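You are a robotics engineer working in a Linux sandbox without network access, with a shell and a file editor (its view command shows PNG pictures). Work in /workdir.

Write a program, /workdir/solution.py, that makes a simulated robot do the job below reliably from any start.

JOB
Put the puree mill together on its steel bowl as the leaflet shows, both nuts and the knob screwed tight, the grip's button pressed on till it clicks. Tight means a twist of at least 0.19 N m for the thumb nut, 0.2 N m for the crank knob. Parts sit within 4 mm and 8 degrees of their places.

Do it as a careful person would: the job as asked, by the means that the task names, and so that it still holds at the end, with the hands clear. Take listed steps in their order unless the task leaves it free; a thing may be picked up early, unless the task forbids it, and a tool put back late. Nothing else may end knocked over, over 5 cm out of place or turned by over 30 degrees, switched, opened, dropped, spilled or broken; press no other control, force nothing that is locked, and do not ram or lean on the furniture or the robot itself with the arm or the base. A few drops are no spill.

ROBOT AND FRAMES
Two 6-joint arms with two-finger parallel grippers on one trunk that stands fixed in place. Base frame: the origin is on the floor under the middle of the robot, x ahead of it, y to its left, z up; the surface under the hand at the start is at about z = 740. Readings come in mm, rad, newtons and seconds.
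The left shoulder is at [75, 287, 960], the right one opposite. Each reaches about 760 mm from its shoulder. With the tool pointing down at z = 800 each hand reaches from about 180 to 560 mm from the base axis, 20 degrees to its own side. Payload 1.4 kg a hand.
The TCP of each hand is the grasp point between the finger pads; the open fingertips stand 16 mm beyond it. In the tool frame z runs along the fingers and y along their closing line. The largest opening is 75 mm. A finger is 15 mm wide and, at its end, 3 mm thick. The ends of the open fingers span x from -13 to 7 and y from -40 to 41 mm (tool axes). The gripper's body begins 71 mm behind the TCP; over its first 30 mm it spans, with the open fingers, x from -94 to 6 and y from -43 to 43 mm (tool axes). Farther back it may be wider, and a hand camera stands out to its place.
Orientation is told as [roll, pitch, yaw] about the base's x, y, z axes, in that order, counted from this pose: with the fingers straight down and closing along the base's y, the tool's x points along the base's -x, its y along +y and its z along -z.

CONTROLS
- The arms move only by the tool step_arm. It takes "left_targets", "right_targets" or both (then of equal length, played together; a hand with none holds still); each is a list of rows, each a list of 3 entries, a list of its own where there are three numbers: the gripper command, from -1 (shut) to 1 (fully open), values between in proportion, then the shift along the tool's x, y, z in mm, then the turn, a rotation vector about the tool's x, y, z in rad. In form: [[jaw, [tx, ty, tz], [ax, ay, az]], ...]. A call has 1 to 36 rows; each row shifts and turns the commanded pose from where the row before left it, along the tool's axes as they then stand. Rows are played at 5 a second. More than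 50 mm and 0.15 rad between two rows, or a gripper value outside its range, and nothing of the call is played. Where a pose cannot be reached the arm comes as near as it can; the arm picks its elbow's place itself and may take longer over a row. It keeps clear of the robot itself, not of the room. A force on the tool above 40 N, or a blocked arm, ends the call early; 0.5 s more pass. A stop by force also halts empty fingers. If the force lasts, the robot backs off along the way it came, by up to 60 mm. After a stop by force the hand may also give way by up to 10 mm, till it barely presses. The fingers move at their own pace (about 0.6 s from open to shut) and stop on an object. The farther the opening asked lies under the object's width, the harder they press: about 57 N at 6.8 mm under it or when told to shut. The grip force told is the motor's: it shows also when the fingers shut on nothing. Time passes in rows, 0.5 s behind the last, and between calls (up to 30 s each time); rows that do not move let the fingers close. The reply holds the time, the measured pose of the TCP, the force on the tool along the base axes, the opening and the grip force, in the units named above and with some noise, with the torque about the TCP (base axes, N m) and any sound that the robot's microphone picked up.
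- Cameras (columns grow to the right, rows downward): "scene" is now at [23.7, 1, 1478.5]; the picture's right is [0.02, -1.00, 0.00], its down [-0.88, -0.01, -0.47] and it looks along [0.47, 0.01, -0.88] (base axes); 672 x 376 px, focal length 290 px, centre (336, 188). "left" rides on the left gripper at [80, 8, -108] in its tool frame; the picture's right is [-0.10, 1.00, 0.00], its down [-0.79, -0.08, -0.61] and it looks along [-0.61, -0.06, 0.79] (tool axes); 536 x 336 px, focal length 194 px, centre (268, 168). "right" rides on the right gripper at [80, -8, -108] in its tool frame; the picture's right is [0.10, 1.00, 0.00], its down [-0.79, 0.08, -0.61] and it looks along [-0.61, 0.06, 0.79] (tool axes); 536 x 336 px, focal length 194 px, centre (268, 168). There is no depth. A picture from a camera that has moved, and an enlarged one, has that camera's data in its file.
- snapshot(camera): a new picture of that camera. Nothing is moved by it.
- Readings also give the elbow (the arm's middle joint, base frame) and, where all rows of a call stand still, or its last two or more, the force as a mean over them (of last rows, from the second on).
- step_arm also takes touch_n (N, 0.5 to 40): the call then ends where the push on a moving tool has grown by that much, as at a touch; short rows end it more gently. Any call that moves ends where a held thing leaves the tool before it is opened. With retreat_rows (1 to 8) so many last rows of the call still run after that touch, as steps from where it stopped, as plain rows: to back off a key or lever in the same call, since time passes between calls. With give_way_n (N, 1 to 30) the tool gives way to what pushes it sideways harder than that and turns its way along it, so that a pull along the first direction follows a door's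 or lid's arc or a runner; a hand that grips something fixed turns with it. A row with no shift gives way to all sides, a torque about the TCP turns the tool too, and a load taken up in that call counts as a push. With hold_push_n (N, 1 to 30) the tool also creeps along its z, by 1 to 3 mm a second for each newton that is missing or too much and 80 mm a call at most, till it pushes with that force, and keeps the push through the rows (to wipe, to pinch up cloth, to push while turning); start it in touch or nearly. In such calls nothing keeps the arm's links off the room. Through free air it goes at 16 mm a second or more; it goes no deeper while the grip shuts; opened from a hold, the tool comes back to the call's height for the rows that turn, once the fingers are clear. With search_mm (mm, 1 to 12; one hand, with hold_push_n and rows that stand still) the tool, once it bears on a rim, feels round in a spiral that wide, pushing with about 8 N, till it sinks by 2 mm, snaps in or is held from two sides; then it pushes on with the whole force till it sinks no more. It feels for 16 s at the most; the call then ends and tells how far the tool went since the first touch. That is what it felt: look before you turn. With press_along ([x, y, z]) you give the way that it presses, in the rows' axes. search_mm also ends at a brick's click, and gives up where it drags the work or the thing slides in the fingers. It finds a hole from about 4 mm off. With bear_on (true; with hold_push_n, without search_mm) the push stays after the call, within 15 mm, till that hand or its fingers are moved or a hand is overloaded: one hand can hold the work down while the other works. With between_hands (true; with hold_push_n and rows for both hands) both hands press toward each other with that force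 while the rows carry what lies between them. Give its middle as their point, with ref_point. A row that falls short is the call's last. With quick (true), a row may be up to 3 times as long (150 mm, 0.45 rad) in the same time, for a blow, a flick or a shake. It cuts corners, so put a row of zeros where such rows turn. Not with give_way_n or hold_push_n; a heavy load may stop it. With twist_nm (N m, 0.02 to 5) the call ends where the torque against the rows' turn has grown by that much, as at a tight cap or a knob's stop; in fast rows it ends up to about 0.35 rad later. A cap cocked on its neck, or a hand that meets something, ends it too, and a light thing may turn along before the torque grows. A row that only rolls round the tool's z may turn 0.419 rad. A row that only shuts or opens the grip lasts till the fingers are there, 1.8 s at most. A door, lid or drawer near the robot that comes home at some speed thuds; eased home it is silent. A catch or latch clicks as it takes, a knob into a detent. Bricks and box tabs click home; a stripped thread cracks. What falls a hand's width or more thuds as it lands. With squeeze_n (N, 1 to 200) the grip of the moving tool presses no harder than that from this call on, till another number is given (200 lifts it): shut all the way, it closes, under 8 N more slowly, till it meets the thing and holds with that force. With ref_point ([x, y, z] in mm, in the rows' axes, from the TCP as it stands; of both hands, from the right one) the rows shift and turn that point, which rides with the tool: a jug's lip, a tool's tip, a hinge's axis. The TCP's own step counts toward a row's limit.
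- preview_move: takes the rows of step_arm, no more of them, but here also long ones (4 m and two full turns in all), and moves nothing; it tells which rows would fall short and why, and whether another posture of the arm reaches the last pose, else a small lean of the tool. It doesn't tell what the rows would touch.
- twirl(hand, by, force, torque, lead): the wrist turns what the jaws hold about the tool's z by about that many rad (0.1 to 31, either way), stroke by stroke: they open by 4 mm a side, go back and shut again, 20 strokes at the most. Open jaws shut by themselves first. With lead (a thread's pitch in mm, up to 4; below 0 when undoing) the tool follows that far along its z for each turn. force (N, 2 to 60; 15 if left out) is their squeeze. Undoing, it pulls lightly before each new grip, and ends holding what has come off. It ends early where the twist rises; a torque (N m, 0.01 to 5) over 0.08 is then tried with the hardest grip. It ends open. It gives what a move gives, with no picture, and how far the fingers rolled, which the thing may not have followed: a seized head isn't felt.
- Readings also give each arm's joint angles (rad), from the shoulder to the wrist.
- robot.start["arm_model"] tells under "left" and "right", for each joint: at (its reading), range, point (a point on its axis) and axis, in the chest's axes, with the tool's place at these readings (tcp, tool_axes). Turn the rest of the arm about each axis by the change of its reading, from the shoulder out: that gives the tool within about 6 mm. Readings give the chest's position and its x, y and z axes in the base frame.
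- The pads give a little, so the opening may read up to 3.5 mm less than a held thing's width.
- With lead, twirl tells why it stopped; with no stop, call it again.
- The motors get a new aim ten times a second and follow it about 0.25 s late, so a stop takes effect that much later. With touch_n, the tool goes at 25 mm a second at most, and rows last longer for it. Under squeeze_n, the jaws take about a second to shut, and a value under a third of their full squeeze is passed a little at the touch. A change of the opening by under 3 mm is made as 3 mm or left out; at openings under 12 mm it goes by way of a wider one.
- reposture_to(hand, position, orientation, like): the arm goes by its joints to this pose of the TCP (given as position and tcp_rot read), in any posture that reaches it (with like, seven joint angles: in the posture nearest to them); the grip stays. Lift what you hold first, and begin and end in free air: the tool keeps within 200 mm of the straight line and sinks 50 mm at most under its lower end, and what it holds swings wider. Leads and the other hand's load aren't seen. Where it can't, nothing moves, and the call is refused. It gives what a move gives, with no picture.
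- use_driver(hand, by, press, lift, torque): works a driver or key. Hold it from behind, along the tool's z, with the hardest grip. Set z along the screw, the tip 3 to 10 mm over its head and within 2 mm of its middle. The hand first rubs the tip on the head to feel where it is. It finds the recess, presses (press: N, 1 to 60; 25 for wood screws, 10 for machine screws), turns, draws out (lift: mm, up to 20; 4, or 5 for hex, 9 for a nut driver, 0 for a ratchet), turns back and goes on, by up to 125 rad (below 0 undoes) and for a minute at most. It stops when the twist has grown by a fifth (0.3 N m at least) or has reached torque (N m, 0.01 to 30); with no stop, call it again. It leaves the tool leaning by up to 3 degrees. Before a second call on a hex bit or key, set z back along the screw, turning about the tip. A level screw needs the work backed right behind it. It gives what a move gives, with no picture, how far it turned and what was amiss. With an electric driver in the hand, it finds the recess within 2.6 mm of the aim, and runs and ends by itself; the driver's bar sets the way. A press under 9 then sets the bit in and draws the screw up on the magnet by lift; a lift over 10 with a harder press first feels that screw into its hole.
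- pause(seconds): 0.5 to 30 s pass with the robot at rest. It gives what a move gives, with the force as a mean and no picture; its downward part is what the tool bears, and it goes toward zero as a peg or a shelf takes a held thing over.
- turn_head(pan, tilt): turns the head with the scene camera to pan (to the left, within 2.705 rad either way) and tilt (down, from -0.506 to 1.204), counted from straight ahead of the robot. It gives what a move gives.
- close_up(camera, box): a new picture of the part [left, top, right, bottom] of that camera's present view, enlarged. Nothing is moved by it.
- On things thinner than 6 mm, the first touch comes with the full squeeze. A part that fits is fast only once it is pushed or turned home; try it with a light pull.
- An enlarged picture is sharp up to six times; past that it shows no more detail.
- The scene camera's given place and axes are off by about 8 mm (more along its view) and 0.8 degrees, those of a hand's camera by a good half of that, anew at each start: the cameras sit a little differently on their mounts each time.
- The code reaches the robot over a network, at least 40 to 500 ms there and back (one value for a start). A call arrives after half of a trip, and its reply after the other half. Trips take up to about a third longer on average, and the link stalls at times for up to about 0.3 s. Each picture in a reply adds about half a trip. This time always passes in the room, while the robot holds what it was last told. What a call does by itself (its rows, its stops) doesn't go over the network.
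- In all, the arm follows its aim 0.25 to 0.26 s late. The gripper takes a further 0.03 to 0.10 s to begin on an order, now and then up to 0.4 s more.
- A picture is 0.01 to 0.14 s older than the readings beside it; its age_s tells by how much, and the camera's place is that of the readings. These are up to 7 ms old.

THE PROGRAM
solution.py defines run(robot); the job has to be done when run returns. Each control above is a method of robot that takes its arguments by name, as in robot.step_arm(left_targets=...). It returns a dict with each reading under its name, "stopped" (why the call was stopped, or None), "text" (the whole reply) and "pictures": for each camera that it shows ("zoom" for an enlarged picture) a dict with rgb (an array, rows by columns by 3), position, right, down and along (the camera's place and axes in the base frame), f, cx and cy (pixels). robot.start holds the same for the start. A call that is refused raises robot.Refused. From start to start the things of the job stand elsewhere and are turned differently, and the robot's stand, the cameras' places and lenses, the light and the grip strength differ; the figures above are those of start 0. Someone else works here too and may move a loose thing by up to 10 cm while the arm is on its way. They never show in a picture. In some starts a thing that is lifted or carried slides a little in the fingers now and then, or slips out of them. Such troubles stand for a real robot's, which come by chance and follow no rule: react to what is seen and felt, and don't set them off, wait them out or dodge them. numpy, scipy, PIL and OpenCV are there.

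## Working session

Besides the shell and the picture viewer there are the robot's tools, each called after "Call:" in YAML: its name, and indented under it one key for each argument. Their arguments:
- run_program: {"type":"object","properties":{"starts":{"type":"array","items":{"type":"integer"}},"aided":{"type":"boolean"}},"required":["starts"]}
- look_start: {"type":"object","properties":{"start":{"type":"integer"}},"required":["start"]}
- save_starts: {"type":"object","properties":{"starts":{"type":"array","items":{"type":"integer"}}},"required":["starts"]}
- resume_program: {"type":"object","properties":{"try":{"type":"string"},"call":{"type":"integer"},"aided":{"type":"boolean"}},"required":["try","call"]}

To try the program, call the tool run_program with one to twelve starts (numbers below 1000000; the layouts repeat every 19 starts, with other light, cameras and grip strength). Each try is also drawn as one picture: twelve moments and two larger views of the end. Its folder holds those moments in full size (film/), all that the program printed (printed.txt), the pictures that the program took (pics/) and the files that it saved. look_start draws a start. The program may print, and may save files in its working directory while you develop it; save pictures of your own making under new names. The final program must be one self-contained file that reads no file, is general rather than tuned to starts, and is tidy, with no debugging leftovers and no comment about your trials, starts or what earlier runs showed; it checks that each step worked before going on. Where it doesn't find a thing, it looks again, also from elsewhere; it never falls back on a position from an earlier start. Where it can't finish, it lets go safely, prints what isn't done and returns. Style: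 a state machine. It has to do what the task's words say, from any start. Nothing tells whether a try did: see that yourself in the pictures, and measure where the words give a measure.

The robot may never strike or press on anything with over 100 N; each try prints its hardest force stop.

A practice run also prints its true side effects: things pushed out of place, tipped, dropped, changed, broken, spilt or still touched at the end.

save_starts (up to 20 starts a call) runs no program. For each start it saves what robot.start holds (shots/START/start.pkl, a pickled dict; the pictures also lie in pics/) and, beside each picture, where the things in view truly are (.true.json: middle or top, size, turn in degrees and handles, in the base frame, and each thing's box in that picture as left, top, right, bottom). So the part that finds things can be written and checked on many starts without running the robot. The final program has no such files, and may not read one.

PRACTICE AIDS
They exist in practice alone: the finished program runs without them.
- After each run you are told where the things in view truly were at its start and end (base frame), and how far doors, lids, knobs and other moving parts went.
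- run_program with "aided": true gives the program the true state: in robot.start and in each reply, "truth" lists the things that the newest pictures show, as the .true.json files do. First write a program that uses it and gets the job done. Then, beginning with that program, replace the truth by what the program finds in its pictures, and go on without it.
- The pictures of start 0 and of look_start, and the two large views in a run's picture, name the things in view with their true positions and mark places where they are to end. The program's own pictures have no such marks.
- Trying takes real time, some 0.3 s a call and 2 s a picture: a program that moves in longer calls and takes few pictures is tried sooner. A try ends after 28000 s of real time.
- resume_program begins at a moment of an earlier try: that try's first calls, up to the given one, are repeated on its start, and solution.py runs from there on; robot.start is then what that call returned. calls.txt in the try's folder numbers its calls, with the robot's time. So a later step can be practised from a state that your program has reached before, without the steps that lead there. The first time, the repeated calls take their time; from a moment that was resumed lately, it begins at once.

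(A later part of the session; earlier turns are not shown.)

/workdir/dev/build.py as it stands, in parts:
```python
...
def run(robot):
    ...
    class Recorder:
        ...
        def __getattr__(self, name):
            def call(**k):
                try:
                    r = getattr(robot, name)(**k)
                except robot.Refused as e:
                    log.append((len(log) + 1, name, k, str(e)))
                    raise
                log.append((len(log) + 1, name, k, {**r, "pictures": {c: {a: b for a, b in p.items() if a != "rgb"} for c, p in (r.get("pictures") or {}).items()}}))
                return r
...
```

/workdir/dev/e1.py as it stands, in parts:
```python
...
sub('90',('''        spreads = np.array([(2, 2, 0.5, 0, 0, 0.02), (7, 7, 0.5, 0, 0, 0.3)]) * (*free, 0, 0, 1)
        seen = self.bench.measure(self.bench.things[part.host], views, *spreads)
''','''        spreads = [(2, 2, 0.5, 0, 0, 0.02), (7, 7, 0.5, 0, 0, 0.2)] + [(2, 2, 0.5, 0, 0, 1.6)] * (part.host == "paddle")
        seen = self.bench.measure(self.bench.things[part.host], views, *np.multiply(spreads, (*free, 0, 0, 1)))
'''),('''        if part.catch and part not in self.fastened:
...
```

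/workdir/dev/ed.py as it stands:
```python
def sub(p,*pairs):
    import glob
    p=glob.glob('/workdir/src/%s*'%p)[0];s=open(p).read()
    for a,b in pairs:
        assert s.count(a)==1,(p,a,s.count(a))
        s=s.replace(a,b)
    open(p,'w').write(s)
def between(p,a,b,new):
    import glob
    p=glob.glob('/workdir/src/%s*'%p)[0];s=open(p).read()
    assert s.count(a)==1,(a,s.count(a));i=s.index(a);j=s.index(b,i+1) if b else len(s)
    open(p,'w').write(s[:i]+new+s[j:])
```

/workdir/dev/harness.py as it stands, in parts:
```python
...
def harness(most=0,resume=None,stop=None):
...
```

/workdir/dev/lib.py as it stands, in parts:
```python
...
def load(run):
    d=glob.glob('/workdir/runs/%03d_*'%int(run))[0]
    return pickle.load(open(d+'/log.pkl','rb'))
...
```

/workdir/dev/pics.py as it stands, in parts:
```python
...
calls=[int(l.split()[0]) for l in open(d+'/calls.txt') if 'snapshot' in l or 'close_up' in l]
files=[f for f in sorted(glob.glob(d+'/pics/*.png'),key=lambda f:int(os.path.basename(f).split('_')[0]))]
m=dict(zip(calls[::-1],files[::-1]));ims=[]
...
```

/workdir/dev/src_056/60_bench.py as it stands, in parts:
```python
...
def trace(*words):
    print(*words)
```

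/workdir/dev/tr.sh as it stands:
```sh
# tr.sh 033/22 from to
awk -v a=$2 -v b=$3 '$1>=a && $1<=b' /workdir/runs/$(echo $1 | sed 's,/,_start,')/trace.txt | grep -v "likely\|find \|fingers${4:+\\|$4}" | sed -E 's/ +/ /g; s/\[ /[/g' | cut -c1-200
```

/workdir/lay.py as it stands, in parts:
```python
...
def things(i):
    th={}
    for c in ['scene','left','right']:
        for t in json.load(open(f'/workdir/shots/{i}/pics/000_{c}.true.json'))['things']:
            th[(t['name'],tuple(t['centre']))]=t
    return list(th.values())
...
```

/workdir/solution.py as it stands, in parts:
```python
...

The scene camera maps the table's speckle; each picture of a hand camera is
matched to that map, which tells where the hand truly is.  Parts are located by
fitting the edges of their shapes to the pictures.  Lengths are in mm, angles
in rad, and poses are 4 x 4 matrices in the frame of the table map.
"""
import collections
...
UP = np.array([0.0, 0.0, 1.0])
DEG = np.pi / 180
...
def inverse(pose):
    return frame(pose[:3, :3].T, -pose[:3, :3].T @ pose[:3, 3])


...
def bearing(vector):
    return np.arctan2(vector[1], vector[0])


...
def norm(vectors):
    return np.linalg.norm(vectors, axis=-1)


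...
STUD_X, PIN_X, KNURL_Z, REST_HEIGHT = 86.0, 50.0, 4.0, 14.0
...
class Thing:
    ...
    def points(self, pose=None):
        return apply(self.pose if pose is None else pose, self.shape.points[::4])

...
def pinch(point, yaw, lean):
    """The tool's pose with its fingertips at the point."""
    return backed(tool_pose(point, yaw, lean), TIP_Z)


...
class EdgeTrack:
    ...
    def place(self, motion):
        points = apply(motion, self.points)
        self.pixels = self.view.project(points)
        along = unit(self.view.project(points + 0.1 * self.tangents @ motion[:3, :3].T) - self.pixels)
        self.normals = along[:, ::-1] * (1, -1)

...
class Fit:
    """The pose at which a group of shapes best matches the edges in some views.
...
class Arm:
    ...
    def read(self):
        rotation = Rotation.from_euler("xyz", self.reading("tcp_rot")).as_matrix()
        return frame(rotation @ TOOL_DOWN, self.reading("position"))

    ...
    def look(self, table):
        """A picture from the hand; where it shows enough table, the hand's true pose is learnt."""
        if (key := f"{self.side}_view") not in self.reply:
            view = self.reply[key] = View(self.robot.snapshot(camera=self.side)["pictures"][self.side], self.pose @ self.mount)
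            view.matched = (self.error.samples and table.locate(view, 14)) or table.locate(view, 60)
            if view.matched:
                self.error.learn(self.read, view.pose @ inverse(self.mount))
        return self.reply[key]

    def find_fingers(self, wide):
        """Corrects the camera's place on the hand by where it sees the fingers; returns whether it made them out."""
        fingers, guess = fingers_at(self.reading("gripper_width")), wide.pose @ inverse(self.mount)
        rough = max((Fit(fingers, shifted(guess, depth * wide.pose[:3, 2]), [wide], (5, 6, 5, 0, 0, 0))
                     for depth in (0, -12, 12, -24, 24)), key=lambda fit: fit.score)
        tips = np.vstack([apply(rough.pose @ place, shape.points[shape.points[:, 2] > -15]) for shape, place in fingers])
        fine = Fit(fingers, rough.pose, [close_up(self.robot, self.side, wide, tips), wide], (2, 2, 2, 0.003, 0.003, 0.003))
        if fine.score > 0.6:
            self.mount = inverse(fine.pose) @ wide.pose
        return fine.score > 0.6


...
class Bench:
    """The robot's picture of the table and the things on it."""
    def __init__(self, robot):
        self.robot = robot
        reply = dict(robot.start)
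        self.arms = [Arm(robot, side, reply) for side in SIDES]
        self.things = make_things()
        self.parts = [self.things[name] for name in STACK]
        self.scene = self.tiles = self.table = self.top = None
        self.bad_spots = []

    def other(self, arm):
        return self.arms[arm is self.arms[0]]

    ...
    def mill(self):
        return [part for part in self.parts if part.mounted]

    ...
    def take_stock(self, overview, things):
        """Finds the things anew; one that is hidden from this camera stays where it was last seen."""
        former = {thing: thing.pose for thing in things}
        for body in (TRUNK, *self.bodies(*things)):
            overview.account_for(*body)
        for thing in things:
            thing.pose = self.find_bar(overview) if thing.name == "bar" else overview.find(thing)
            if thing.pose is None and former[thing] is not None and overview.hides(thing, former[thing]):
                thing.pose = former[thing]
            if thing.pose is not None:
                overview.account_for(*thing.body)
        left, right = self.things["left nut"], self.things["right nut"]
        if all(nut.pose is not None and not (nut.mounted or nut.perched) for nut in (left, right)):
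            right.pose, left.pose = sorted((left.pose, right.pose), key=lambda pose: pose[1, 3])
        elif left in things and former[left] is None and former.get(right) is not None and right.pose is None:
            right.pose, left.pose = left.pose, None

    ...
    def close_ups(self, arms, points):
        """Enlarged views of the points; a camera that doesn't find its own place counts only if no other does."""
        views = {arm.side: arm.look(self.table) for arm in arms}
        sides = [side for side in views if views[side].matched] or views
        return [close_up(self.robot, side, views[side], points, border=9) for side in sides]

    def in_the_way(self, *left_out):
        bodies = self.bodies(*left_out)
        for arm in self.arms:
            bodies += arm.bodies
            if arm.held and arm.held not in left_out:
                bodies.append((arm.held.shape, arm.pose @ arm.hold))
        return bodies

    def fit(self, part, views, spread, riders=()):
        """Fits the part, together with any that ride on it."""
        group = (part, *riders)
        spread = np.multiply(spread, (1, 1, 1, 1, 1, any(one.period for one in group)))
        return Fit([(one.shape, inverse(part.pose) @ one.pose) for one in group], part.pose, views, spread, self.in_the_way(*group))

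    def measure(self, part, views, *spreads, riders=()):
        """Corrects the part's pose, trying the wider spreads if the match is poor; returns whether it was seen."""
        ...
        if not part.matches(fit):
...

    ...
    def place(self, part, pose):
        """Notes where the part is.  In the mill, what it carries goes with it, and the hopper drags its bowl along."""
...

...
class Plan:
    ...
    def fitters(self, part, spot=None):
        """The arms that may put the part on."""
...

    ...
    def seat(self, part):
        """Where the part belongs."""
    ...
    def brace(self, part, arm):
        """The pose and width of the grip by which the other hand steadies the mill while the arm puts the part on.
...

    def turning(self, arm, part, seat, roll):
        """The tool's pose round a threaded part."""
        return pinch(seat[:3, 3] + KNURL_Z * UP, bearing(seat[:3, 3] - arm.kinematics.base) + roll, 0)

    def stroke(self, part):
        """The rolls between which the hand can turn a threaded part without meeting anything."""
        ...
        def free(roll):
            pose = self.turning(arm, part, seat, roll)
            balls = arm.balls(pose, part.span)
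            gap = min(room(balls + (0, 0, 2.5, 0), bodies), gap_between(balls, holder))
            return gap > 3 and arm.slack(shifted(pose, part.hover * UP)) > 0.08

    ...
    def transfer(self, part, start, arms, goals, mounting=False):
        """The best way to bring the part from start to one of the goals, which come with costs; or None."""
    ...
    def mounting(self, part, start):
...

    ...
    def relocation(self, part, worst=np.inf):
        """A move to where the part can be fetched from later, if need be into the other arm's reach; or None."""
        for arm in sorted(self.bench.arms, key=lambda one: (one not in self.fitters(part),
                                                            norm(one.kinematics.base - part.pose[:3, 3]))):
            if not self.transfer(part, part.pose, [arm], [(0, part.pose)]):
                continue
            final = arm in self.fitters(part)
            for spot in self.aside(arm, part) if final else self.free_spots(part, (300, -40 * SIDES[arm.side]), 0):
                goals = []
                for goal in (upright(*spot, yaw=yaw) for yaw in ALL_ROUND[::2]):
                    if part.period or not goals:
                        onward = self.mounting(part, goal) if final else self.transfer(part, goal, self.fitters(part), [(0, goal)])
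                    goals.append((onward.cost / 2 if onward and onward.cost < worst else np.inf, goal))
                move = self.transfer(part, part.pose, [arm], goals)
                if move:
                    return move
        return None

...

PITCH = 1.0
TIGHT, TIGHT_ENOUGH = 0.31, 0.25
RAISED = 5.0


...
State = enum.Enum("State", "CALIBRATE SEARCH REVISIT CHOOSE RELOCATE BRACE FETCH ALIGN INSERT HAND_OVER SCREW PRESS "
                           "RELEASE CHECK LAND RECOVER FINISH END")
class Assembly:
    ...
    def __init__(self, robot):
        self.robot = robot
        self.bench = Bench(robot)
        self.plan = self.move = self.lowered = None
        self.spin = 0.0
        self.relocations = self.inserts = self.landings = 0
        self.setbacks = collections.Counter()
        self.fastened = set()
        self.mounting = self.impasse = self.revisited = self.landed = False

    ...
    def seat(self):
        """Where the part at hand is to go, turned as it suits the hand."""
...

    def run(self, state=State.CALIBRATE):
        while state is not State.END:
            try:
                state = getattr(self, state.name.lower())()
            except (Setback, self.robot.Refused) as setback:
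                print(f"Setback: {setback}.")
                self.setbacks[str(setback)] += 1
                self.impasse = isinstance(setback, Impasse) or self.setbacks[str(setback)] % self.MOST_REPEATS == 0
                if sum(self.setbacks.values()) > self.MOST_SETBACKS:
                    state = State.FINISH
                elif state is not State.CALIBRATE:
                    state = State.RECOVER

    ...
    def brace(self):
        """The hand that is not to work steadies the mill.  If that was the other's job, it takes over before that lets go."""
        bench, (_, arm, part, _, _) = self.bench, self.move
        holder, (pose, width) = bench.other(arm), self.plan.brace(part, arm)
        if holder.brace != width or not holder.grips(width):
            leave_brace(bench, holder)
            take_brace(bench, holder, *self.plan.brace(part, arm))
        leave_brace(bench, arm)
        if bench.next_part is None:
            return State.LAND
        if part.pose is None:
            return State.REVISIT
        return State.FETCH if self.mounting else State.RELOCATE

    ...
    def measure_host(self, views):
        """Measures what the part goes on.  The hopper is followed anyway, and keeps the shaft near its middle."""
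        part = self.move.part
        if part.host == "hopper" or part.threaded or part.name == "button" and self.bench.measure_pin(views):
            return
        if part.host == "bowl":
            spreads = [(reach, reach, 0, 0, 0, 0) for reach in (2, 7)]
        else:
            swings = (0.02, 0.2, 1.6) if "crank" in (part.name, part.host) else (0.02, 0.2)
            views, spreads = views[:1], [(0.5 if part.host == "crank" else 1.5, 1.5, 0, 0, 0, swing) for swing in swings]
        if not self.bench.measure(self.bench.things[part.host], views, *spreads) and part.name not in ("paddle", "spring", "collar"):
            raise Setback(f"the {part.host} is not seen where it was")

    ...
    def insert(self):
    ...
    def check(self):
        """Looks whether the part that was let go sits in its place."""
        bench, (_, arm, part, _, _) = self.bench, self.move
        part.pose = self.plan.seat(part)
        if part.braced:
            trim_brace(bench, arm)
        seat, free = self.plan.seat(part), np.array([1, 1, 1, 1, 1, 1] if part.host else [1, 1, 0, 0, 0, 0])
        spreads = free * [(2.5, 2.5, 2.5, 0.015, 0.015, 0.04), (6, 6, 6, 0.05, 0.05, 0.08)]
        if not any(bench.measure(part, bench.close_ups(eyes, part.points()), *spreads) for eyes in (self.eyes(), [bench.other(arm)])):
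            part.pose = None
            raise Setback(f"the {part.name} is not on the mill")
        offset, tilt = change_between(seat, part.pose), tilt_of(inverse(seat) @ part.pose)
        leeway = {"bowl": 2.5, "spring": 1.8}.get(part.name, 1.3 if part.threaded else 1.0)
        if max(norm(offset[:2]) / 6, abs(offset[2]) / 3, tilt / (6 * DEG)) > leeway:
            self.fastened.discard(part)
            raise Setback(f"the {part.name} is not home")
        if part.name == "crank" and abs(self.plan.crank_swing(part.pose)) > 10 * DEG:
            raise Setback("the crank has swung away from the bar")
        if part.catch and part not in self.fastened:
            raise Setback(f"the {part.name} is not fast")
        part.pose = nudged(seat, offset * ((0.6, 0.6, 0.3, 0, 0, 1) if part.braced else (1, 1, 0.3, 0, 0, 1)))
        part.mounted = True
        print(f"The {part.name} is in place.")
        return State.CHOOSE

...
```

View /workdir/runs/056_start204/film.png

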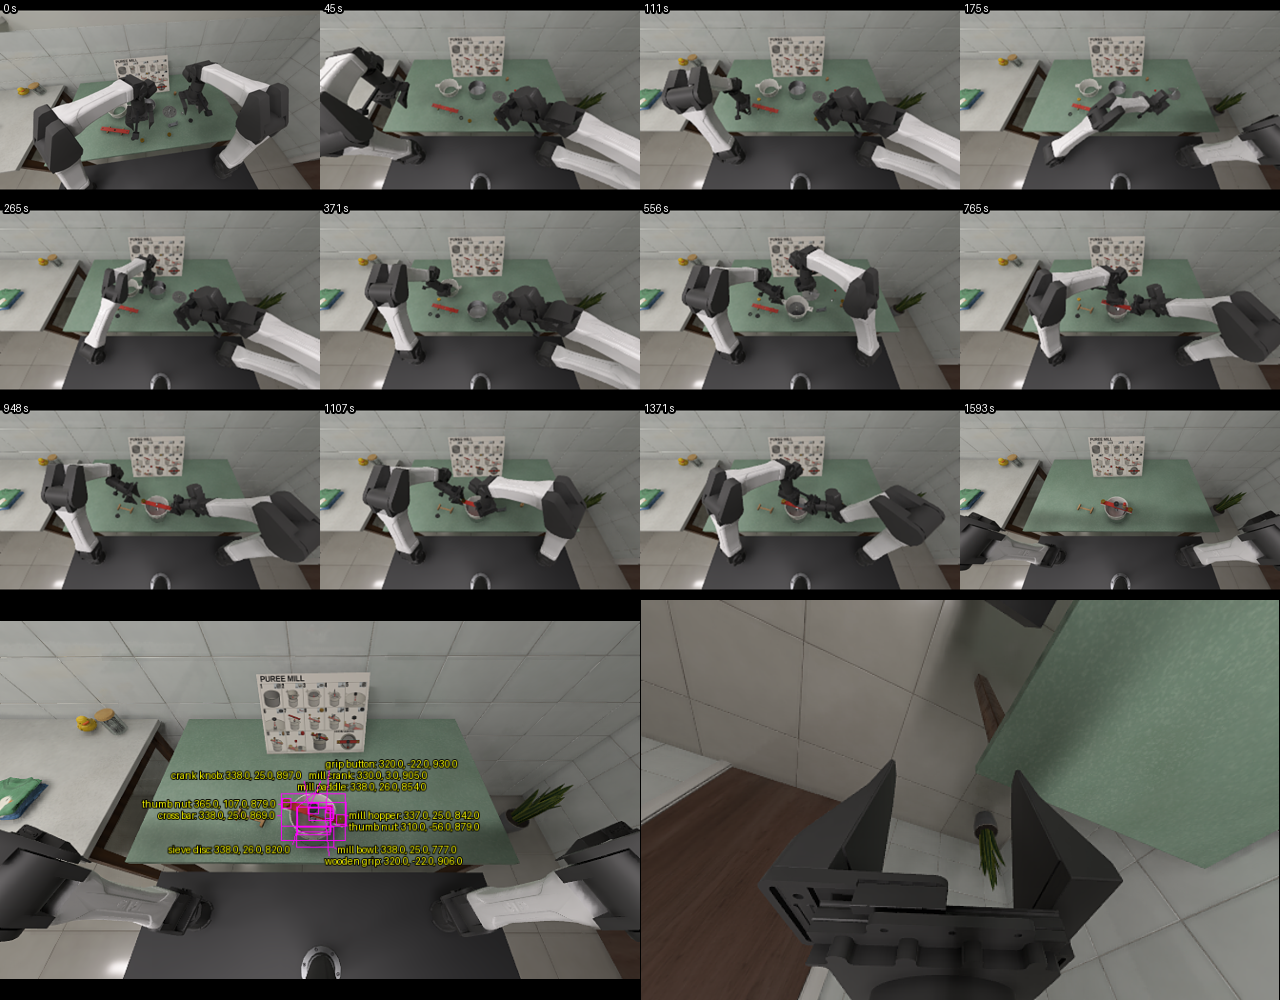

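```bash
cd /workdir/dev; cat > rerun.py <<'EOF'
"""rerun.py 056/201: replays a recorded try under the harness, writing trace.txt and ck/ into its folder."""
from harness import *
d='/workdir/runs/'+sys.argv[1].replace('/','_start');os.chdir(d)
start,log=pickle.load(open('rec.pkl','rb'))
files=[f for f in sorted(glob.glob('pics/*.png'),key=lambda f:int(os.path.basename(f).split('_')[0])) if int(os.path.basename(f).split('_')[0])]
calls=[n for n,name,k,r in log if name in('snapshot','close_up')]
assert len(files)==len(calls),(len(files),len(calls));pics=dict(zip(calls,files))
class R:
    class Refused(Exception): pass
    n=0
    def __init__(s): s.start=start
    def __getattr__(s,name):
        def f(**k):
            _,nm,kk,r=log[s.n];s.n+=1;assert nm==name,(s.n,nm,name)
            if str(k)!=str(kk): mill.trace('DEVIATES')
            if isinstance(r,str): raise s.Refused(r)
            r=dict(r)
            if s.n in pics: r['pictures']={c:{**p,'rgb':cv2.imread(pics[s.n])[...,::-1].copy()} for c,p in r['pictures'].items()}
            return r
        return f
harness(most=30)(R())
EOF
export OMP_NUM_THREADS=1 OPENBLAS_NUM_THREADS=1
(python3 rerun.py 056/201; python3 rerun.py 056/203) > a.txt 2>&1 & (python3 rerun.py 056/202; python3 rerun.py 056/204) > b.txt 2>&1 &
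python3 build.py; cat > lint.py <<'EOF'
import ast,collections,re
s=open('/workdir/solution.py').read();t=ast.parse(s)
loads=collections.Counter();defs=[]
for n in ast.walk(t):
    if isinstance(n,ast.Name) and isinstance(n.ctx,ast.Load): loads[n.id]+=1
    if isinstance(n,ast.Attribute):
        if isinstance(n.ctx,ast.Load): loads[n.attr]+=1
        else: defs.append(n.attr)
    if isinstance(n,(ast.FunctionDef,ast.ClassDef)): defs.append(n.name)
    if isinstance(n,ast.Name) and isinstance(n.ctx,ast.Store): defs.append(n.id)
    if isinstance(n,ast.alias): defs.append(n.asname or n.name)
print('unused',sorted({d for d in defs if not loads[d]}))
for f in ast.walk(t):
    if isinstance(f,ast.FunctionDef):
        L={n.id for n in ast.walk(f) if isinstance(n,ast.Name) and isinstance(n.ctx,ast.Load)}
        S={n.id for n in ast.walk(f) if isinstance(n,ast.Name) and isinstance(n.ctx,ast.Store)}|{a.arg for a in f.args.args}
        if S-L-{'_','self'}: print(f.name,S-L-{'_','self'})
ls=[len(l) for l in s.split('\n')];print('long',collections.Counter(min(x//10*10,140) for x in ls if x>=110))
for i,l in enumerate(s.split('\n')):
    if len(l)>130: print(i+1,len(l),l.strip()[:60])
EOF
python3 lint.py; wait; cat a.txt b.txt | grep -v "tightened\|clicked"; grep -c DEVIATES /workdir/runs/056*/trace.txt
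```

```text
2556 lines
unused ['_', 'align', 'calibrate', 'check', 'choose', 'fetch', 'finish', 'hand_over', 'insert', 'land', 'press', 'recover', 'release', 'relocate', 'revisit', 'screw']
lower_short {'bench'}
turning {'part'}
brace {'pose'}
long Counter({110: 89, 120: 41, 130: 8})
1510 132 return Fit([(one.shape, inverse(part.pose) @ one.pose) for o
1886 131 onward = self.mounting(part, goal) if final else self.transf
2370 133 if not self.bench.measure(self.bench.things[part.host], view
2462 134 if not any(bench.measure(part, bench.close_ups(eyes, part.po
[220 t501] Setback: the paddle is not seen where it was.
[879 t1706] The mill is assembled.
end call 879 t1706 mounted 13 cpu 160
[194 t441] Setback: the disc is not seen where it was.
[880 t1750] The mill is assembled.
end call 880 t1750 mounted 13 cpu 218
[31 t72] Setback: the spring is not seen where it was.
[867 t2031] The mill is assembled.
end call 867 t2031 mounted 13 cpu 158
[137 t321] Setback: the right arm stopped: stopped in row 8 (right hand): the held thing left the tool; the commanded pose is now the measured one.
[230 t522] Setback: the right arm stopped: stopped in row 6 (right hand): the held thing left the tool; the commanded pose is now the measured one.
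[849 t1593] The mill is assembled.
end call 849 t1593 mounted 13 cpu 158
/workdir/runs/056_start201/trace.txt:0
/workdir/runs/056_start202/trace.txt:0
/workdir/runs/056_start203/trace.txt:0
/workdir/runs/056_start204/trace.txt:0
```

```bash
cd /workdir/runs; for s in 201 202 203 204; do f=056_start$s/trace.txt; echo "--- $s: stuck $(grep -c stuck $f) dabs $(grep -c ' dab ' $f) nomatch $(grep -c NOMATCH $f) press $(grep ' press ' $f | tail -1 | awk '{print $4}')"; grep "== INSERT" $f | awk '{print $NF}' | uniq -c | awk '$1>1' | tr '\n' ' '; echo; grep " check " $f | sed -E 's/^[0-9]+ [0-9]+ check //; s/ +/ /g; s/\[ /[/' | tr '\n' ';'; echo; grep -E " (measure|hold) " $f | python3 -c "
import sys,re,collections
d=collections.defaultdict(list)
for l in sys.stdin:
    m=re.match(r'(\d+) \d+ (\w+) (.*?) (True|False) (\[.*?\])',l);sc=max(eval(m[5]));d[m[2][0]+':'+m[3]].append((sc,int(m[1])))
print(*[f'{k}{min(v)}'.replace(' ','') for k,v in d.items() if min(v)[0][0]<.5])"; done
```

```text
--- 201: stuck 0 dabs 2 nomatch 22 press 11
      2 nut 
bowl [-1.71 -2.46 0. ] 0.0 0.0;disc [-0.17 -1.3 1.65] 0.2 -0.0;paddle [1.27 -0. 0.1 ] 0.2 0.1;spring [0.33 -0.3 1.02] 1.8 0.1;collar [0.36 0.66 -0.1 ] 0.3 -0.0;bar [1.12 -0.69 -0.77] 0.2 -0.0;left nut [-0.09 -0.66 1.1 ] 0.5 0.0;right nut [0.03 -0.42 0.47] 0.6 -0.0;crank [0.14 0.29 0.7 ] 3.4 -0.3;knob [0.35 -0.07 -0.47] 0.3 -0.0;grip [0.69 -2.17 1. ] 0.4 -0.0;button [-1.29 -0.11 -0. ] 0.7 -0.0;
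m:crank((0.4,360),550) m:grip((0.47,327),112) m:bowl((0.4,474),877) m:paddle((0.06,694),220) m:spring((0.4,294),264) h:spring((0.42,396),274)
--- 202: stuck 0 dabs 1 nomatch 3 press 16
      2 nut 
bowl [-4.84 -1.87 0. ] 0.0 0.0;disc [0.54 -1.2 0.04] 0.2 0.0;paddle [0.57 0.7 0.35] 0.1 0.4;spring [2.1 3.93 -2.84] 0.6 0.0;collar [0. 0.62 0.29] 0.3 -0.0;bar [1.38 0.39 0.13] 0.4 -0.0;left nut [-0.22 -0.36 0.62] 0.5 0.0;right nut [0.17 -0.32 0.67] 0.4 -0.0;crank [-0.05 0.35 0.79] 3.2 0.0;knob [0.02 -0.25 -0.02] 0.3 0.0;grip [1.53 -0.71 1.22] 0.2 -0.0;button [-0.52 -0.98 0.19] 0.6 -0.0;
m:spring((0.06,241),31) m:paddle((0.43,443),337) m:bowl((0.41,447),865) h:spring((0.44,384),301) m:crank((0.49,352),571)
--- 203: stuck 1 dabs 3 nomatch 3 press 16
      2 nut 
bowl [2.67 0.24 0. ] 0.0 0.0;disc [-0.18 -1.72 0.8 ] 0.0 0.0;paddle [1.43 0.58 0.81] 0.4 -0.3;spring [0.34 1.43 -0.79] 1.8 0.1;collar [0.72 1.48 0.06] 0.0 -0.0;bar [0.79 0.38 -0.9 ] 0.2 0.1;left nut [0.46 1.4 -3.19] 1.4 -0.0;right nut [0.55 -0.83 -0.2 ] 0.4 -0.0;crank [0.52 -0.21 0.32] 3.5 -0.8;knob [0.47 -0.9 -0.17] 0.1 0.0;grip [0.02 -0.85 0.61] 0.5 -0.0;button [0.88 -1.08 0.68] 0.7 -0.0;
m:paddle((0.44,314),574) m:spring((0.35,292),76) m:bowl((0.41,424),878) m:disc((0.06,390),194) h:spring((0.42,336),281) m:grip((0.46,342),803)
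--- 204: stuck 0 dabs 1 nomatch 2 press 16
      2 nut 
bowl [3.7 1.79 0. ] 0.0 0.0;disc [0.55 -0.47 0.66] 0.0 -0.0;paddle [0.44 -0.66 0.26] 0.1 -0.3;spring [-0.21 0.82 -1.1 ] 3.2 0.1;collar [-0.03 0.46 0.28] 0.3 -0.0;bar [0.89 -0.69 -0.59] 0.1 0.1;left nut [-0.34 -0.41 0.9 ] 0.6 0.0;right nut [0.12 -0.44 0.55] 0.5 -0.0;crank [0.86 0.3 0.42] 3.2 -0.5;knob [0.82 0.27 -0.12] 0.1 -0.0;grip [-0.48 -1.47 0.25] 0.3 -0.0;button [-1.48 -1.72 -0.41] 1.6 -0.0;
m:bowl((0.42,468),847) m:paddle((0.46,415),317) m:spring((0.42,293),269) h:spring((0.43,392),279)
```

```bash
cd /workdir; sh dev/tr.sh 056/203 425 470 "tighten\|grips"; grep NOMATCH runs/056_start201/trace.txt | awk '{print $1,$4}' | tr '\n' ';'; grep "==" runs/056_start201/trace.txt | grep "FETCH" | awk '{print $1,$5,$6}' | tr '\n' ';'
```

```text
426 927 stroke 7 False -1.85 0.04 24.4 33.7 None
430 938 stroke 8 False -1.84 0.05 24.4 33.4 None
434 947 stroke 9 False -1.84 0.07 24.4 34.3 None
437 950 look left 145 [-0.54 -1.3 -0.17 0.2 0.11 -0.25]
438 950 measure hopper True [(0.6, 934), (0.6, 934)] [-0.31 -0.12 0.41 -0.14 0.32 0.38] [336.42 6.79 802.7 ] 72.9 
438 950 raised 7.0 [-1.55 3. 2.41]
438 950 measure left nut True [(0.68, 229)] [-0.24 0.21 -0.21 0. -0. 0. ] [362.3 92.97 869.56] 72.9 
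438 950 nut [-0.38 -0.38 0.55] [-0.79 -2.85 0.55]
441 961 stroke 10 True 0.86 -0.2 24.4 33.2 stopped in row 5 (left hand): the torque grew by the amount asked; the commanded pose is now the measured one
444 963 look left 136 [-0.44 0.05 0.01 0.15 -0.05 0.04]
445 963 measure hopper True [(0.62, 900)] [0.44 0.18 -0.5 0.26 -0.84 0.24] [336.87 6.96 802.2 ] 73.2 
445 963 raised 5.9 [-1.48 3.33 1.07]
445 963 measure left nut True [(0.7, 228)] [0.07 -0.21 0.45 0. -0. 0. ] [361.43 92.75 869.72] 73.2 
445 963 nut [-0.31 -0.59 0.45] [0.2 -1.14 -2.67]
449 972 stroke 11 True 1.6 0.67 24.2 59.0 None
454 976 == CHECK left left nut
455 976 look left 160 [1.02 0.72 -0.05 -0.11 -0.1 0.15]
456 976 measure hopper True [(0.61, 866)] [-0.38 0.75 1.34 2.69 -0.1 0.44] [336.48 7.71 803.54] 73.1 
456 976 raised 4.2 [2.86 3.9 3.19]
456 976 look left 160 [0. 0. 0. 0. 0. 0.]
457 976 measure left nut True [(0.79, 215)] [0.46 1.4 -3.19 -1.3 0.38 -0.01] [361.75 92.22 871.46] 73.1 
457 976 check left nut [0.46 1.4 -3.19] 1.4 -0.0
457 976 ## The left nut is in place.
457 976 == CHOOSE
457 976 == BRACE right right nut
461 992 look left 82 [0.3 -0.32 0.34 -0.1 -0.02 -0.25]
463 997 look left 93 [-1.6 -0.54 -0.12 0.31 -0.03 0.1 ]
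463 997 settle [-1.42 -0.48 -0.51 0. -0. 0.01]
465 1001 look left 92 [0.49 0.6 -0.34 -0.09 0.02 0.15]
465 1001 settle [0.31 0.73 -1.56 0. -0. 0.01]
468 1006 == FETCH right right nut 2.7 [321.31 -0.09 758. 0.09 0. 0. 0. ] [338.16 0.73 894.42 0.54 -0.01 0.01 0. ]
164 right;168 right;170 right;196 right;199 right;202 right;203 right;206 right;208 right;247 right;249 right;258 right;259 right;284 right;285 right;285 right;291 right;295 right;578 right;580 right;582 right;855 right;123 left bowl;143 left hopper;186 right disc;215 right paddle;228 right paddle;260 right spring;298 left collar;326 left bar;353 left left;455 right right;545 right crank;585 left knob;808 right grip;835 right button;
```

```bash
cd /workdir/runs; for f in $(grep -l "left the tool\|slipped" 0[3-5]*/printed.txt); do d=$(dirname $f); echo "== $d"; [ -f $d/trace.txt ] && awk '/== (FETCH|RELOCATE|ALIGN|INSERT|SCREW)/{s=$4" "$5" "$6" "$7} /##.*(left the tool|slipped)/{print "   ",$1,s}' $d/trace.txt | cut -c1-50; grep -v "left the tool\|tightened\|clicked" $f | tail -n 3 | cut -c1-90; done; ls -d 0[4-5]* | wc -l
```

```text
== 048_start104
    144 FETCH right bowl 1.0
    266 ALIGN right disc 
[160 t389] Setback: the left nut is not seen where it was.
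[452 t1073] Setback: the hopper is not seen where it was.
end call 452 t1073 mounted 6 cpu 124
== 049_start107
    136 FETCH left bowl 0.7
[468 t946] Setback: the hopper is not seen where it was.
[1186 t2126] The mill is assembled.
end call 1186 t2126 mounted 13 cpu 222
== 050_start113
    201 ALIGN right paddle 
[814 t1554] Setback: the crank is not home.
[1147 t2034] The mill is assembled.
end call 1147 t2034 mounted 13 cpu 226
== 051_start102
    139 FETCH right bowl 1.0
[365 t872] Setback: the hopper is nowhere to be seen.
[386 t918] Setback: the hopper is nowhere to be seen.
end call 386 t918 mounted 1 cpu 244
== 051_start110
    698 ALIGN right right nut
[1283 t2234] Setback: the right hand has no hold on the mill.
[1312 t2290] Setback: the right hand has no hold on the mill.
end call 1312 t2290 mounted 11 cpu 249
== 051_start112
    376 FETCH left left nut
    565 ALIGN left left nut
    608 ALIGN left left nut
[681 t1526] Setback: the hopper is not seen where it was.
[722 t1618] Setback: the hopper is not seen where it was.
end call 722 t1618 mounted 7 cpu 206
== 051_start113
    465 FETCH right right nut
[923 t1612] Setback: the button is not seen where it was.
[987 t1730] The mill is assembled.
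end call 987 t1730 mounted 13 cpu 200
== 055_start143
    91 RELOCATE left left nut
    572 ALIGN right right nut
[369 t900] Setback: the spring is not on the mill.
[988 t2099] The mill is assembled.
end call 988 t2099 mounted 13 cpu 218
== 055_start145
    142 RELOCATE right right nut
[229 t596] Setback: the right arm finds no free way.
[284 t742] Setback: the fingers missed the button.
end call 284 t742 mounted 1 cpu 217
== 056_start204
    137 RELOCATE right paddle 3.7
    230 ALIGN right paddle 
849 The mill is assembled.
44
```

```bash
cd /workdir/dev; cat > /tmp/e2.py <<'EOF'
import sys; sys.path.insert(0,'/workdir/dev')
from ed import *
sub('10',('''The scene camera maps the table's speckle; each picture of a hand camera is
matched to that map, which tells where the hand truly is.  Parts are located by
fitting the edges of their shapes to the pictures.  Lengths are in mm, angles
in rad, and poses are 4 x 4 matrices in the frame of the table map.
''','''The bowl is set where both arms reach it, and the parts go on in the leaflet's
order: one hand steadies the mill while the other fits, screws or presses.  The
state machine that leads through this is the class Assembly, at the end.

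The scene camera maps the table's speckle; each picture of a hand camera is
matched to that map, which tells where the hand truly is.  Parts are located by
fitting the edges of their shapes to the pictures.  Lengths are in mm, angles
in rad, and poses are 4 x 4 matrices in the frame of the table map.
'''))
sub('60',('''        return Fit([(one.shape, inverse(part.pose) @ one.pose) for one in group], part.pose, views, spread, self.in_the_way(*group))
''','''        shapes = [(one.shape, inverse(part.pose) @ one.pose) for one in group]
        return Fit(shapes, part.pose, views, spread, self.in_the_way(*group))
'''),
('''        """Finds the things anew; one that is hidden from this camera stays where it was last seen."""
''','''        """Finds the things anew; one that is hidden from this camera stays where it was last seen.

        The two nuts look alike: they are named by where they lie, and one that was lost doesn't take the other's place.
        """
'''))
sub('70',('''    def turning(self, arm, part, seat, roll):
        """The tool's pose round a threaded part."""
        return pinch(seat[:3, 3] + KNURL_Z * UP, bearing(seat[:3, 3] - arm.kinematics.base) + roll, 0)

''',''),
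('pose = self.turning(arm, part, seat, roll)','pose = pinch(seat[:3, 3] + KNURL_Z * UP, bearing(seat[:3, 3] - arm.kinematics.base) + roll, 0)'),
('''                        onward = self.mounting(part, goal) if final else self.transfer(part, goal, self.fitters(part), [(0, goal)])
''','''                        onward = (self.mounting(part, goal) if final
                                  else self.transfer(part, goal, self.fitters(part), [(0, goal)]))
'''))
sub('80',('''PITCH = 1.0
TIGHT, TIGHT_ENOUGH = 0.31, 0.25
RAISED = 5.0
''','''PITCH = 1.0
TIGHT, TIGHT_ENOUGH = 0.31, 0.25  # N m, in one stroke or in two running; above what is asked, as the reading is coarse
RAISED = 5.0
'''))
sub('90',('''        holder, (pose, width) = bench.other(arm), self.plan.brace(part, arm)
''','''        holder, (_, width) = bench.other(arm), self.plan.brace(part, arm)
'''),
('''        if not self.bench.measure(self.bench.things[part.host], views, *spreads) and part.name not in ("paddle", "spring", "collar"):
''','''        seen = self.bench.measure(self.bench.things[part.host], views, *spreads)
        if not seen and part.name not in ("paddle", "spring", "collar"):
'''),
('''        if not any(bench.measure(part, bench.close_ups(eyes, part.points()), *spreads) for eyes in (self.eyes(), [bench.other(arm)])):
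''','''        if not any(bench.measure(part, bench.close_ups(eyes, part.points()), *spreads)
                   for eyes in (self.eyes(), [bench.other(arm)])):
'''),
('max(norm(offset[:2]) / 6, abs(offset[2]) / 3, tilt / (6 * DEG))','max(norm(offset[:2]) / 6, offset[2] / 3, -offset[2] / 5, tilt / (6 * DEG))'),
('''    def run(self, state=State.CALIBRATE):
''','''    def run(self, state=State.CALIBRATE):
        """Whatever goes wrong leads to RECOVER, and too much of it to FINISH, so that the hands always let go."""
'''),
('''            except (Setback, self.robot.Refused) as setback:
                print(f"Setback''','''            except Exception as setback:
                print(f"Setback'''),
('''            except (Setback, self.robot.Refused) as setback:
                print(f"The hands''','''            except Exception as setback:
                print(f"The hands'''),
('''        self.robot = robot
        self.bench = Bench(robot)''','''        self.bench = Bench(robot)'''))
EOF
python3 /tmp/e2.py; echo "Assembly.robot=property(lambda a:a.bench.robot)" >> lib.py; python3 build.py; python3 lint.py; grep -n "#" ../solution.py | cut -c1-140; grep -n -i "start [0-9]\|trial\|debug\|truth\|open(\|pickle" ../solution.py
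export OMP_NUM_THREADS=1 OPENBLAS_NUM_THREADS=1; rm -rf ../runs/056_start20[14]/ck; python3 rerun.py 056/204 | tail -2 & python3 rerun.py 056/201 | tail -2; wait; grep -c DEVIATES ../runs/056*/trace.txt; cp -r ../src src_057
```

```text
2563 lines
unused ['_', 'align', 'calibrate', 'check', 'choose', 'fetch', 'finish', 'hand_over', 'insert', 'land', 'press', 'recover', 'release', 'relocate', 'revisit', 'screw']
lower_short {'bench'}
long Counter({110: 91, 120: 42, 130: 4})
40:# ---------------------------------------------------------------- geometry
141:# ---------------------------------------------------------------- pictures and the table map
287:# ---------------------------------------------------------------- shapes
413:# ---------------------------------------------------------------- the mill's parts
597:# The parts in the leaflet's order: what each sits on and where, and three heights above that place: at which it
598:# is lined up, at which it starts to go on, and at which a thread or a snap catches it.
615:# The width between the fingers, the opening to take it with, how far down the fingertips go, and its weight in N.
653:# ---------------------------------------------------------------- the gripper
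708:# ---------------------------------------------------------------- fitting shapes to pictures
876:# ---------------------------------------------------------------- finding things on the table
985:# ---------------------------------------------------------------- the arms
1302:# ---------------------------------------------------------------- the bench: what is where, and how to get there
1360:    # ------------------------------------------------------------ calibration
1426:    # ------------------------------------------------------------ finding
1497:    # ------------------------------------------------------------ measuring
1569:    # ------------------------------------------------------------ moving
1651:# ---------------------------------------------------------------- planning
1707:    # ------------------------------------------------------------ places on the mill
1795:    # ------------------------------------------------------------ grasps
1932:# ---------------------------------------------------------------- handwork
1935:TIGHT, TIGHT_ENOUGH = 0.31, 0.25  # N m, in one stroke or in two running; above what is asked, as the reading is coarse
2208:# ---------------------------------------------------------------- the state machine
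[879 t1706] The mill is assembled.
end call 879 t1706 mounted 13 cpu 155
[849 t1593] The mill is assembled.
end call 849 t1593 mounted 13 cpu 159
../runs/056_start201/trace.txt:0
../runs/056_start202/trace.txt:0
../runs/056_start203/trace.txt:0
../runs/056_start204/trace.txt:0
```

Call:
run_program:
  starts: [205,206,207,208]

```text
start 205: the program ran to its end; ended at 1745 s after 917 calls; force stops 0; side effects: none; picture: runs/057_start205/film.png
truly, at the start (base frame, mm): mill bowl middle [543.0, -43.0, 777.0], turned -88.0 degrees; mill hopper middle [550.0, 254.0, 782.0], turned -179.0 degrees; sieve disc middle [544.0, -222.0, 757.0], turned 175.0 degrees; mill paddle middle [462.0, -509.0, 788.0], turned -134.0 degrees; mill spring middle [566.0, 89.0, 747.0], turned -140.0 degrees; thrust collar middle [366.0, -122.0, 743.0], turned 86.0 degrees; cross bar middle [333.0, 56.0, 757.0], turned -91.0 degrees; mill crank middle [410.0, -232.0, 767.0], turned 125.0 degrees; wooden grip middle [544.0, -383.0, 757.0], turned -120.0 degrees; thumb nut middle [447.0, 75.0, 747.0], turned -167.0 degrees; thumb nut middle [414.0, -11.0, 747.0], turned -99.0 degrees; crank knob middle [381.0, -331.0, 747.0], turned 72.0 degrees; grip button middle [421.0, -108.0, 747.0], turned 9.0 degrees; bar rest middle [333.0, 56.0, 747.0], turned -91.0 degrees
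truly, at the end (base frame, mm): mill bowl middle [333.0, -81.0, 777.0], turned -52.0 degrees; mill hopper middle [332.0, -81.0, 842.0], turned 96.0 degrees; sieve disc middle [332.0, -82.0, 820.0], turned -104.0 degrees; mill paddle middle [332.0, -82.0, 854.0], turned 178.0 degrees; mill spring middle [331.0, -82.0, 852.0], turned 153.0 degrees; thrust collar middle [331.0, -82.0, 862.0], turned 55.0 degrees; cross bar middle [332.0, -82.0, 869.0], turned -85.0 degrees; mill crank middle [331.0, -58.0, 905.0], turned 93.0 degrees; wooden grip middle [330.0, -32.0, 907.0], turned -121.0 degrees; thumb nut middle [324.0, 4.0, 879.0], turned -92.0 degrees; thumb nut middle [341.0, -167.0, 879.0], turned -68.0 degrees; crank knob middle [332.0, -82.0, 897.0], turned -63.0 degrees; grip button middle [329.0, -32.0, 931.0], turned 36.0 degrees
Setback: the button is not seen where it was.
The bowl is in place.
The hopper is in place.
The disc is in place.
The paddle is in place.
The spring is in place.
The collar is in place.
The bar is in place.
The left nut is tightened with 0.36 N m.
The left nut is in place.
The right nut is tightened with 0.38 N m.
The right nut is in place.
The crank is in place.
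The knob is tightened with 0.32 N m.
The knob is in place.
The grip is in place.
The button clicked.
The button is in place.
The mill is assembled.

start 206: the program ran to its end; ended at 1146 s after 657 calls; force stops 0; side effects: none; picture: runs/057_start206/film.png
truly, at the start (base frame, mm): mill bowl middle [592.0, 131.0, 777.0], turned 126.0 degrees; mill hopper middle [564.0, 452.0, 782.0], turned -79.0 degrees; sieve disc middle [634.0, -99.0, 757.0], turned -95.0 degrees; mill paddle middle [553.0, -353.0, 788.0], turned -100.0 degrees; mill spring middle [460.0, 19.0, 747.0], turned -169.0 degrees; thrust collar middle [299.0, 215.0, 743.0], turned -118.0 degrees; cross bar middle [410.0, 357.0, 757.0], turned -92.0 degrees; mill crank middle [381.0, -50.0, 767.0], turned 17.0 degrees; wooden grip middle [517.0, -35.0, 757.0], turned -53.0 degrees; thumb nut middle [385.0, 158.0, 747.0], turned 125.0 degrees; thumb nut middle [532.0, 272.0, 747.0], turned -20.0 degrees; crank knob middle [443.0, -139.0, 747.0], turned 82.0 degrees; grip button middle [315.0, -36.0, 747.0], turned 104.0 degrees; bar rest middle [410.0, 357.0, 747.0], turned -92.0 degrees
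truly, at the end (base frame, mm): 
The bowl is in place.
The hopper is in place.
The disc is in place.
The paddle is in place.
The spring is in place.
The collar is in place.
The bar is in place.
The left nut is tightened with 0.35 N m.
The left nut is in place.
Setback: the right arm stopped: stopped in row 7 (right hand): the held thing left the tool; the commanded pose is now the measured one.
Setback: the right nut cannot be reached.
Setback: the right nut cannot be reached.
Setback: the right nut cannot be reached.
Setback: the right nut cannot be reached.
Setback: the right nut cannot be reached.
Setback: the right nut cannot be reached.
Setback: the right nut cannot be reached.
Setback: the right nut cannot be reached.
Setback: the right nut cannot be reached.
Setback: the right nut cannot be reached.
Setback: the right nut cannot be reached.
Setback: the right nut cannot be reached.
Setback: the right nut cannot be reached.
Setback: the right nut cannot be reached.
Setback: the right nut cannot be reached.
Setback: the right nut cannot be reached.
Setback: the right nut cannot be reached.
Setback: the right nut cannot be reached.
Setback: the right nut cannot be reached.
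Setback: the right nut cannot be reached.
Setback: the right nut cannot be reached.
Setback: the right nut cannot be reached.
Setback: the right nut cannot be reached.
Setback: the right nut cannot be reached.
Setback: the right nut cannot be reached.
Setback: the right nut cannot be reached.
Setback: the right nut cannot be reached.
Setback: the right nut cannot be reached.
Setback: the right nut cannot be reached.
Setback: the right nut cannot be reached.
Not done: right nut, crank, knob, grip, button.

start 207: the program ran to its end; ended at 1659 s after 843 calls; force stops 0; side effects: none; picture: runs/057_start207/film.png
truly, at the start (base frame, mm): mill bowl middle [439.0, 101.0, 777.0], turned -18.0 degrees; mill hopper middle [503.0, 314.0, 782.0], turned -90.0 degrees; sieve disc middle [527.0, -102.0, 757.0], turned -84.0 degrees; mill paddle middle [495.0, -275.0, 788.0], turned 150.0 degrees; mill spring middle [337.0, 356.0, 747.0], turned 64.0 degrees; thrust collar middle [349.0, -62.0, 743.0], turned -176.0 degrees; cross bar middle [238.0, 171.0, 757.0], turned -82.0 degrees; mill crank middle [291.0, -308.0, 767.0], turned -93.0 degrees; wooden grip middle [324.0, -164.0, 757.0], turned 102.0 degrees; thumb nut middle [373.0, 302.0, 747.0], turned -168.0 degrees; thumb nut middle [313.0, 428.0, 747.0], turned -158.0 degrees; crank knob middle [222.0, -174.0, 747.0], turned 34.0 degrees; grip button middle [395.0, -220.0, 747.0], turned 84.0 degrees; bar rest middle [238.0, 171.0, 747.0], turned -82.0 degrees; leaflet middle [729.0, 97.0, 873.0], turned -90.0 degrees
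truly, at the end (base frame, mm): mill bowl middle [318.0, 4.0, 777.0], turned -45.0 degrees; mill hopper middle [317.0, 4.0, 842.0], turned -111.0 degrees; sieve disc middle [318.0, 5.0, 820.0], turned -44.0 degrees; mill paddle middle [318.0, 5.0, 854.0], turned -27.0 degrees; mill spring middle [319.0, 6.0, 851.0], turned -80.0 degrees; thrust collar middle [319.0, 6.0, 862.0], turned -154.0 degrees; cross bar middle [318.0, 5.0, 869.0], turned -111.0 degrees; mill crank middle [309.0, -17.0, 905.0], turned -112.0 degrees; wooden grip middle [299.0, -41.0, 907.0], turned 162.0 degrees; thumb nut middle [286.0, -76.0, 879.0], turned -149.0 degrees; thumb nut middle [349.0, 84.0, 879.0], turned -112.0 degrees; crank knob middle [318.0, 5.0, 897.0], turned 171.0 degrees; grip button middle [300.0, -41.0, 931.0], turned 158.0 degrees
The bowl is in place.
The hopper is in place.
The disc is in place.
The paddle is in place.
The spring is in place.
The collar is in place.
The bar is in place.
The left nut is tightened with 0.32 N m.
The left nut is in place.
The right nut is tightened with 0.33 N m.
The right nut is in place.
The crank is in place.
The knob is tightened with 0.34 N m.
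The knob is in place.
The grip is in place.
The button clicked.
The button is in place.
The mill is assembled.

start 208: the program ran to its end; ended at 1682 s after 845 calls; force stops 0; side effects: none; picture: runs/057_start208/film.png
truly, at the start (base frame, mm): mill bowl middle [575.0, 191.0, 777.0], turned -100.0 degrees; mill hopper middle [638.0, 487.0, 782.0], turned -67.0 degrees; sieve disc middle [596.0, -55.0, 757.0], turned -12.0 degrees; mill paddle middle [471.0, -285.0, 788.0], turned 104.0 degrees; mill spring middle [494.0, 348.0, 747.0], turned 66.0 degrees; thrust collar middle [451.0, 163.0, 743.0], turned -87.0 degrees; cross bar middle [406.0, 383.0, 757.0], turned -99.0 degrees; mill crank middle [487.0, 14.0, 767.0], turned -114.0 degrees; wooden grip middle [433.0, 210.0, 757.0], turned 30.0 degrees; thumb nut middle [351.0, 41.0, 747.0], turned -34.0 degrees; thumb nut middle [549.0, 315.0, 747.0], turned 55.0 degrees; crank knob middle [648.0, 62.0, 747.0], turned 87.0 degrees; grip button middle [406.0, 84.0, 747.0], turned 161.0 degrees; bar rest middle [406.0, 383.0, 747.0], turned -99.0 degrees
truly, at the end (base frame, mm): mill bowl middle [326.0, -32.0, 777.0], turned -135.0 degrees; mill hopper middle [325.0, -32.0, 842.0], turned -74.0 degrees; sieve disc middle [325.0, -33.0, 820.0], turned 76.0 degrees; mill paddle middle [325.0, -33.0, 854.0], turned -171.0 degrees; mill spring middle [325.0, -34.0, 852.0], turned -19.0 degrees; thrust collar middle [325.0, -34.0, 862.0], turned -134.0 degrees; cross bar middle [326.0, -33.0, 869.0], turned 106.0 degrees; mill crank middle [319.0, -10.0, 905.0], turned 104.0 degrees; wooden grip middle [313.0, 15.0, 907.0], turned -37.0 degrees; thumb nut middle [349.0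, -115.0, 879.0], turned 65.0 degrees; thumb nut middle [301.0, 51.0, 879.0], turned 70.0 degrees; crank knob middle [325.0, -33.0, 897.0], turned -140.0 degrees; grip button middle [313.0, 16.0, 931.0], turned 113.0 degrees; bar rest middle [406.0, 383.0, 747.0], turned -99.0 degrees
The bowl is in place.
The hopper is in place.
The disc is in place.
The paddle is in place.
The spring is in place.
The collar is in place.
The bar is in place.
The left nut is tightened with 0.37 N m.
The left nut is in place.
The right nut is tightened with 0.35 N m.
The right nut is in place.
The crank is in place.
The knob is tightened with 0.34 N m.
The knob is in place.
The grip is in place.
The button clicked.
The button is in place.
The mill is assembled.
```

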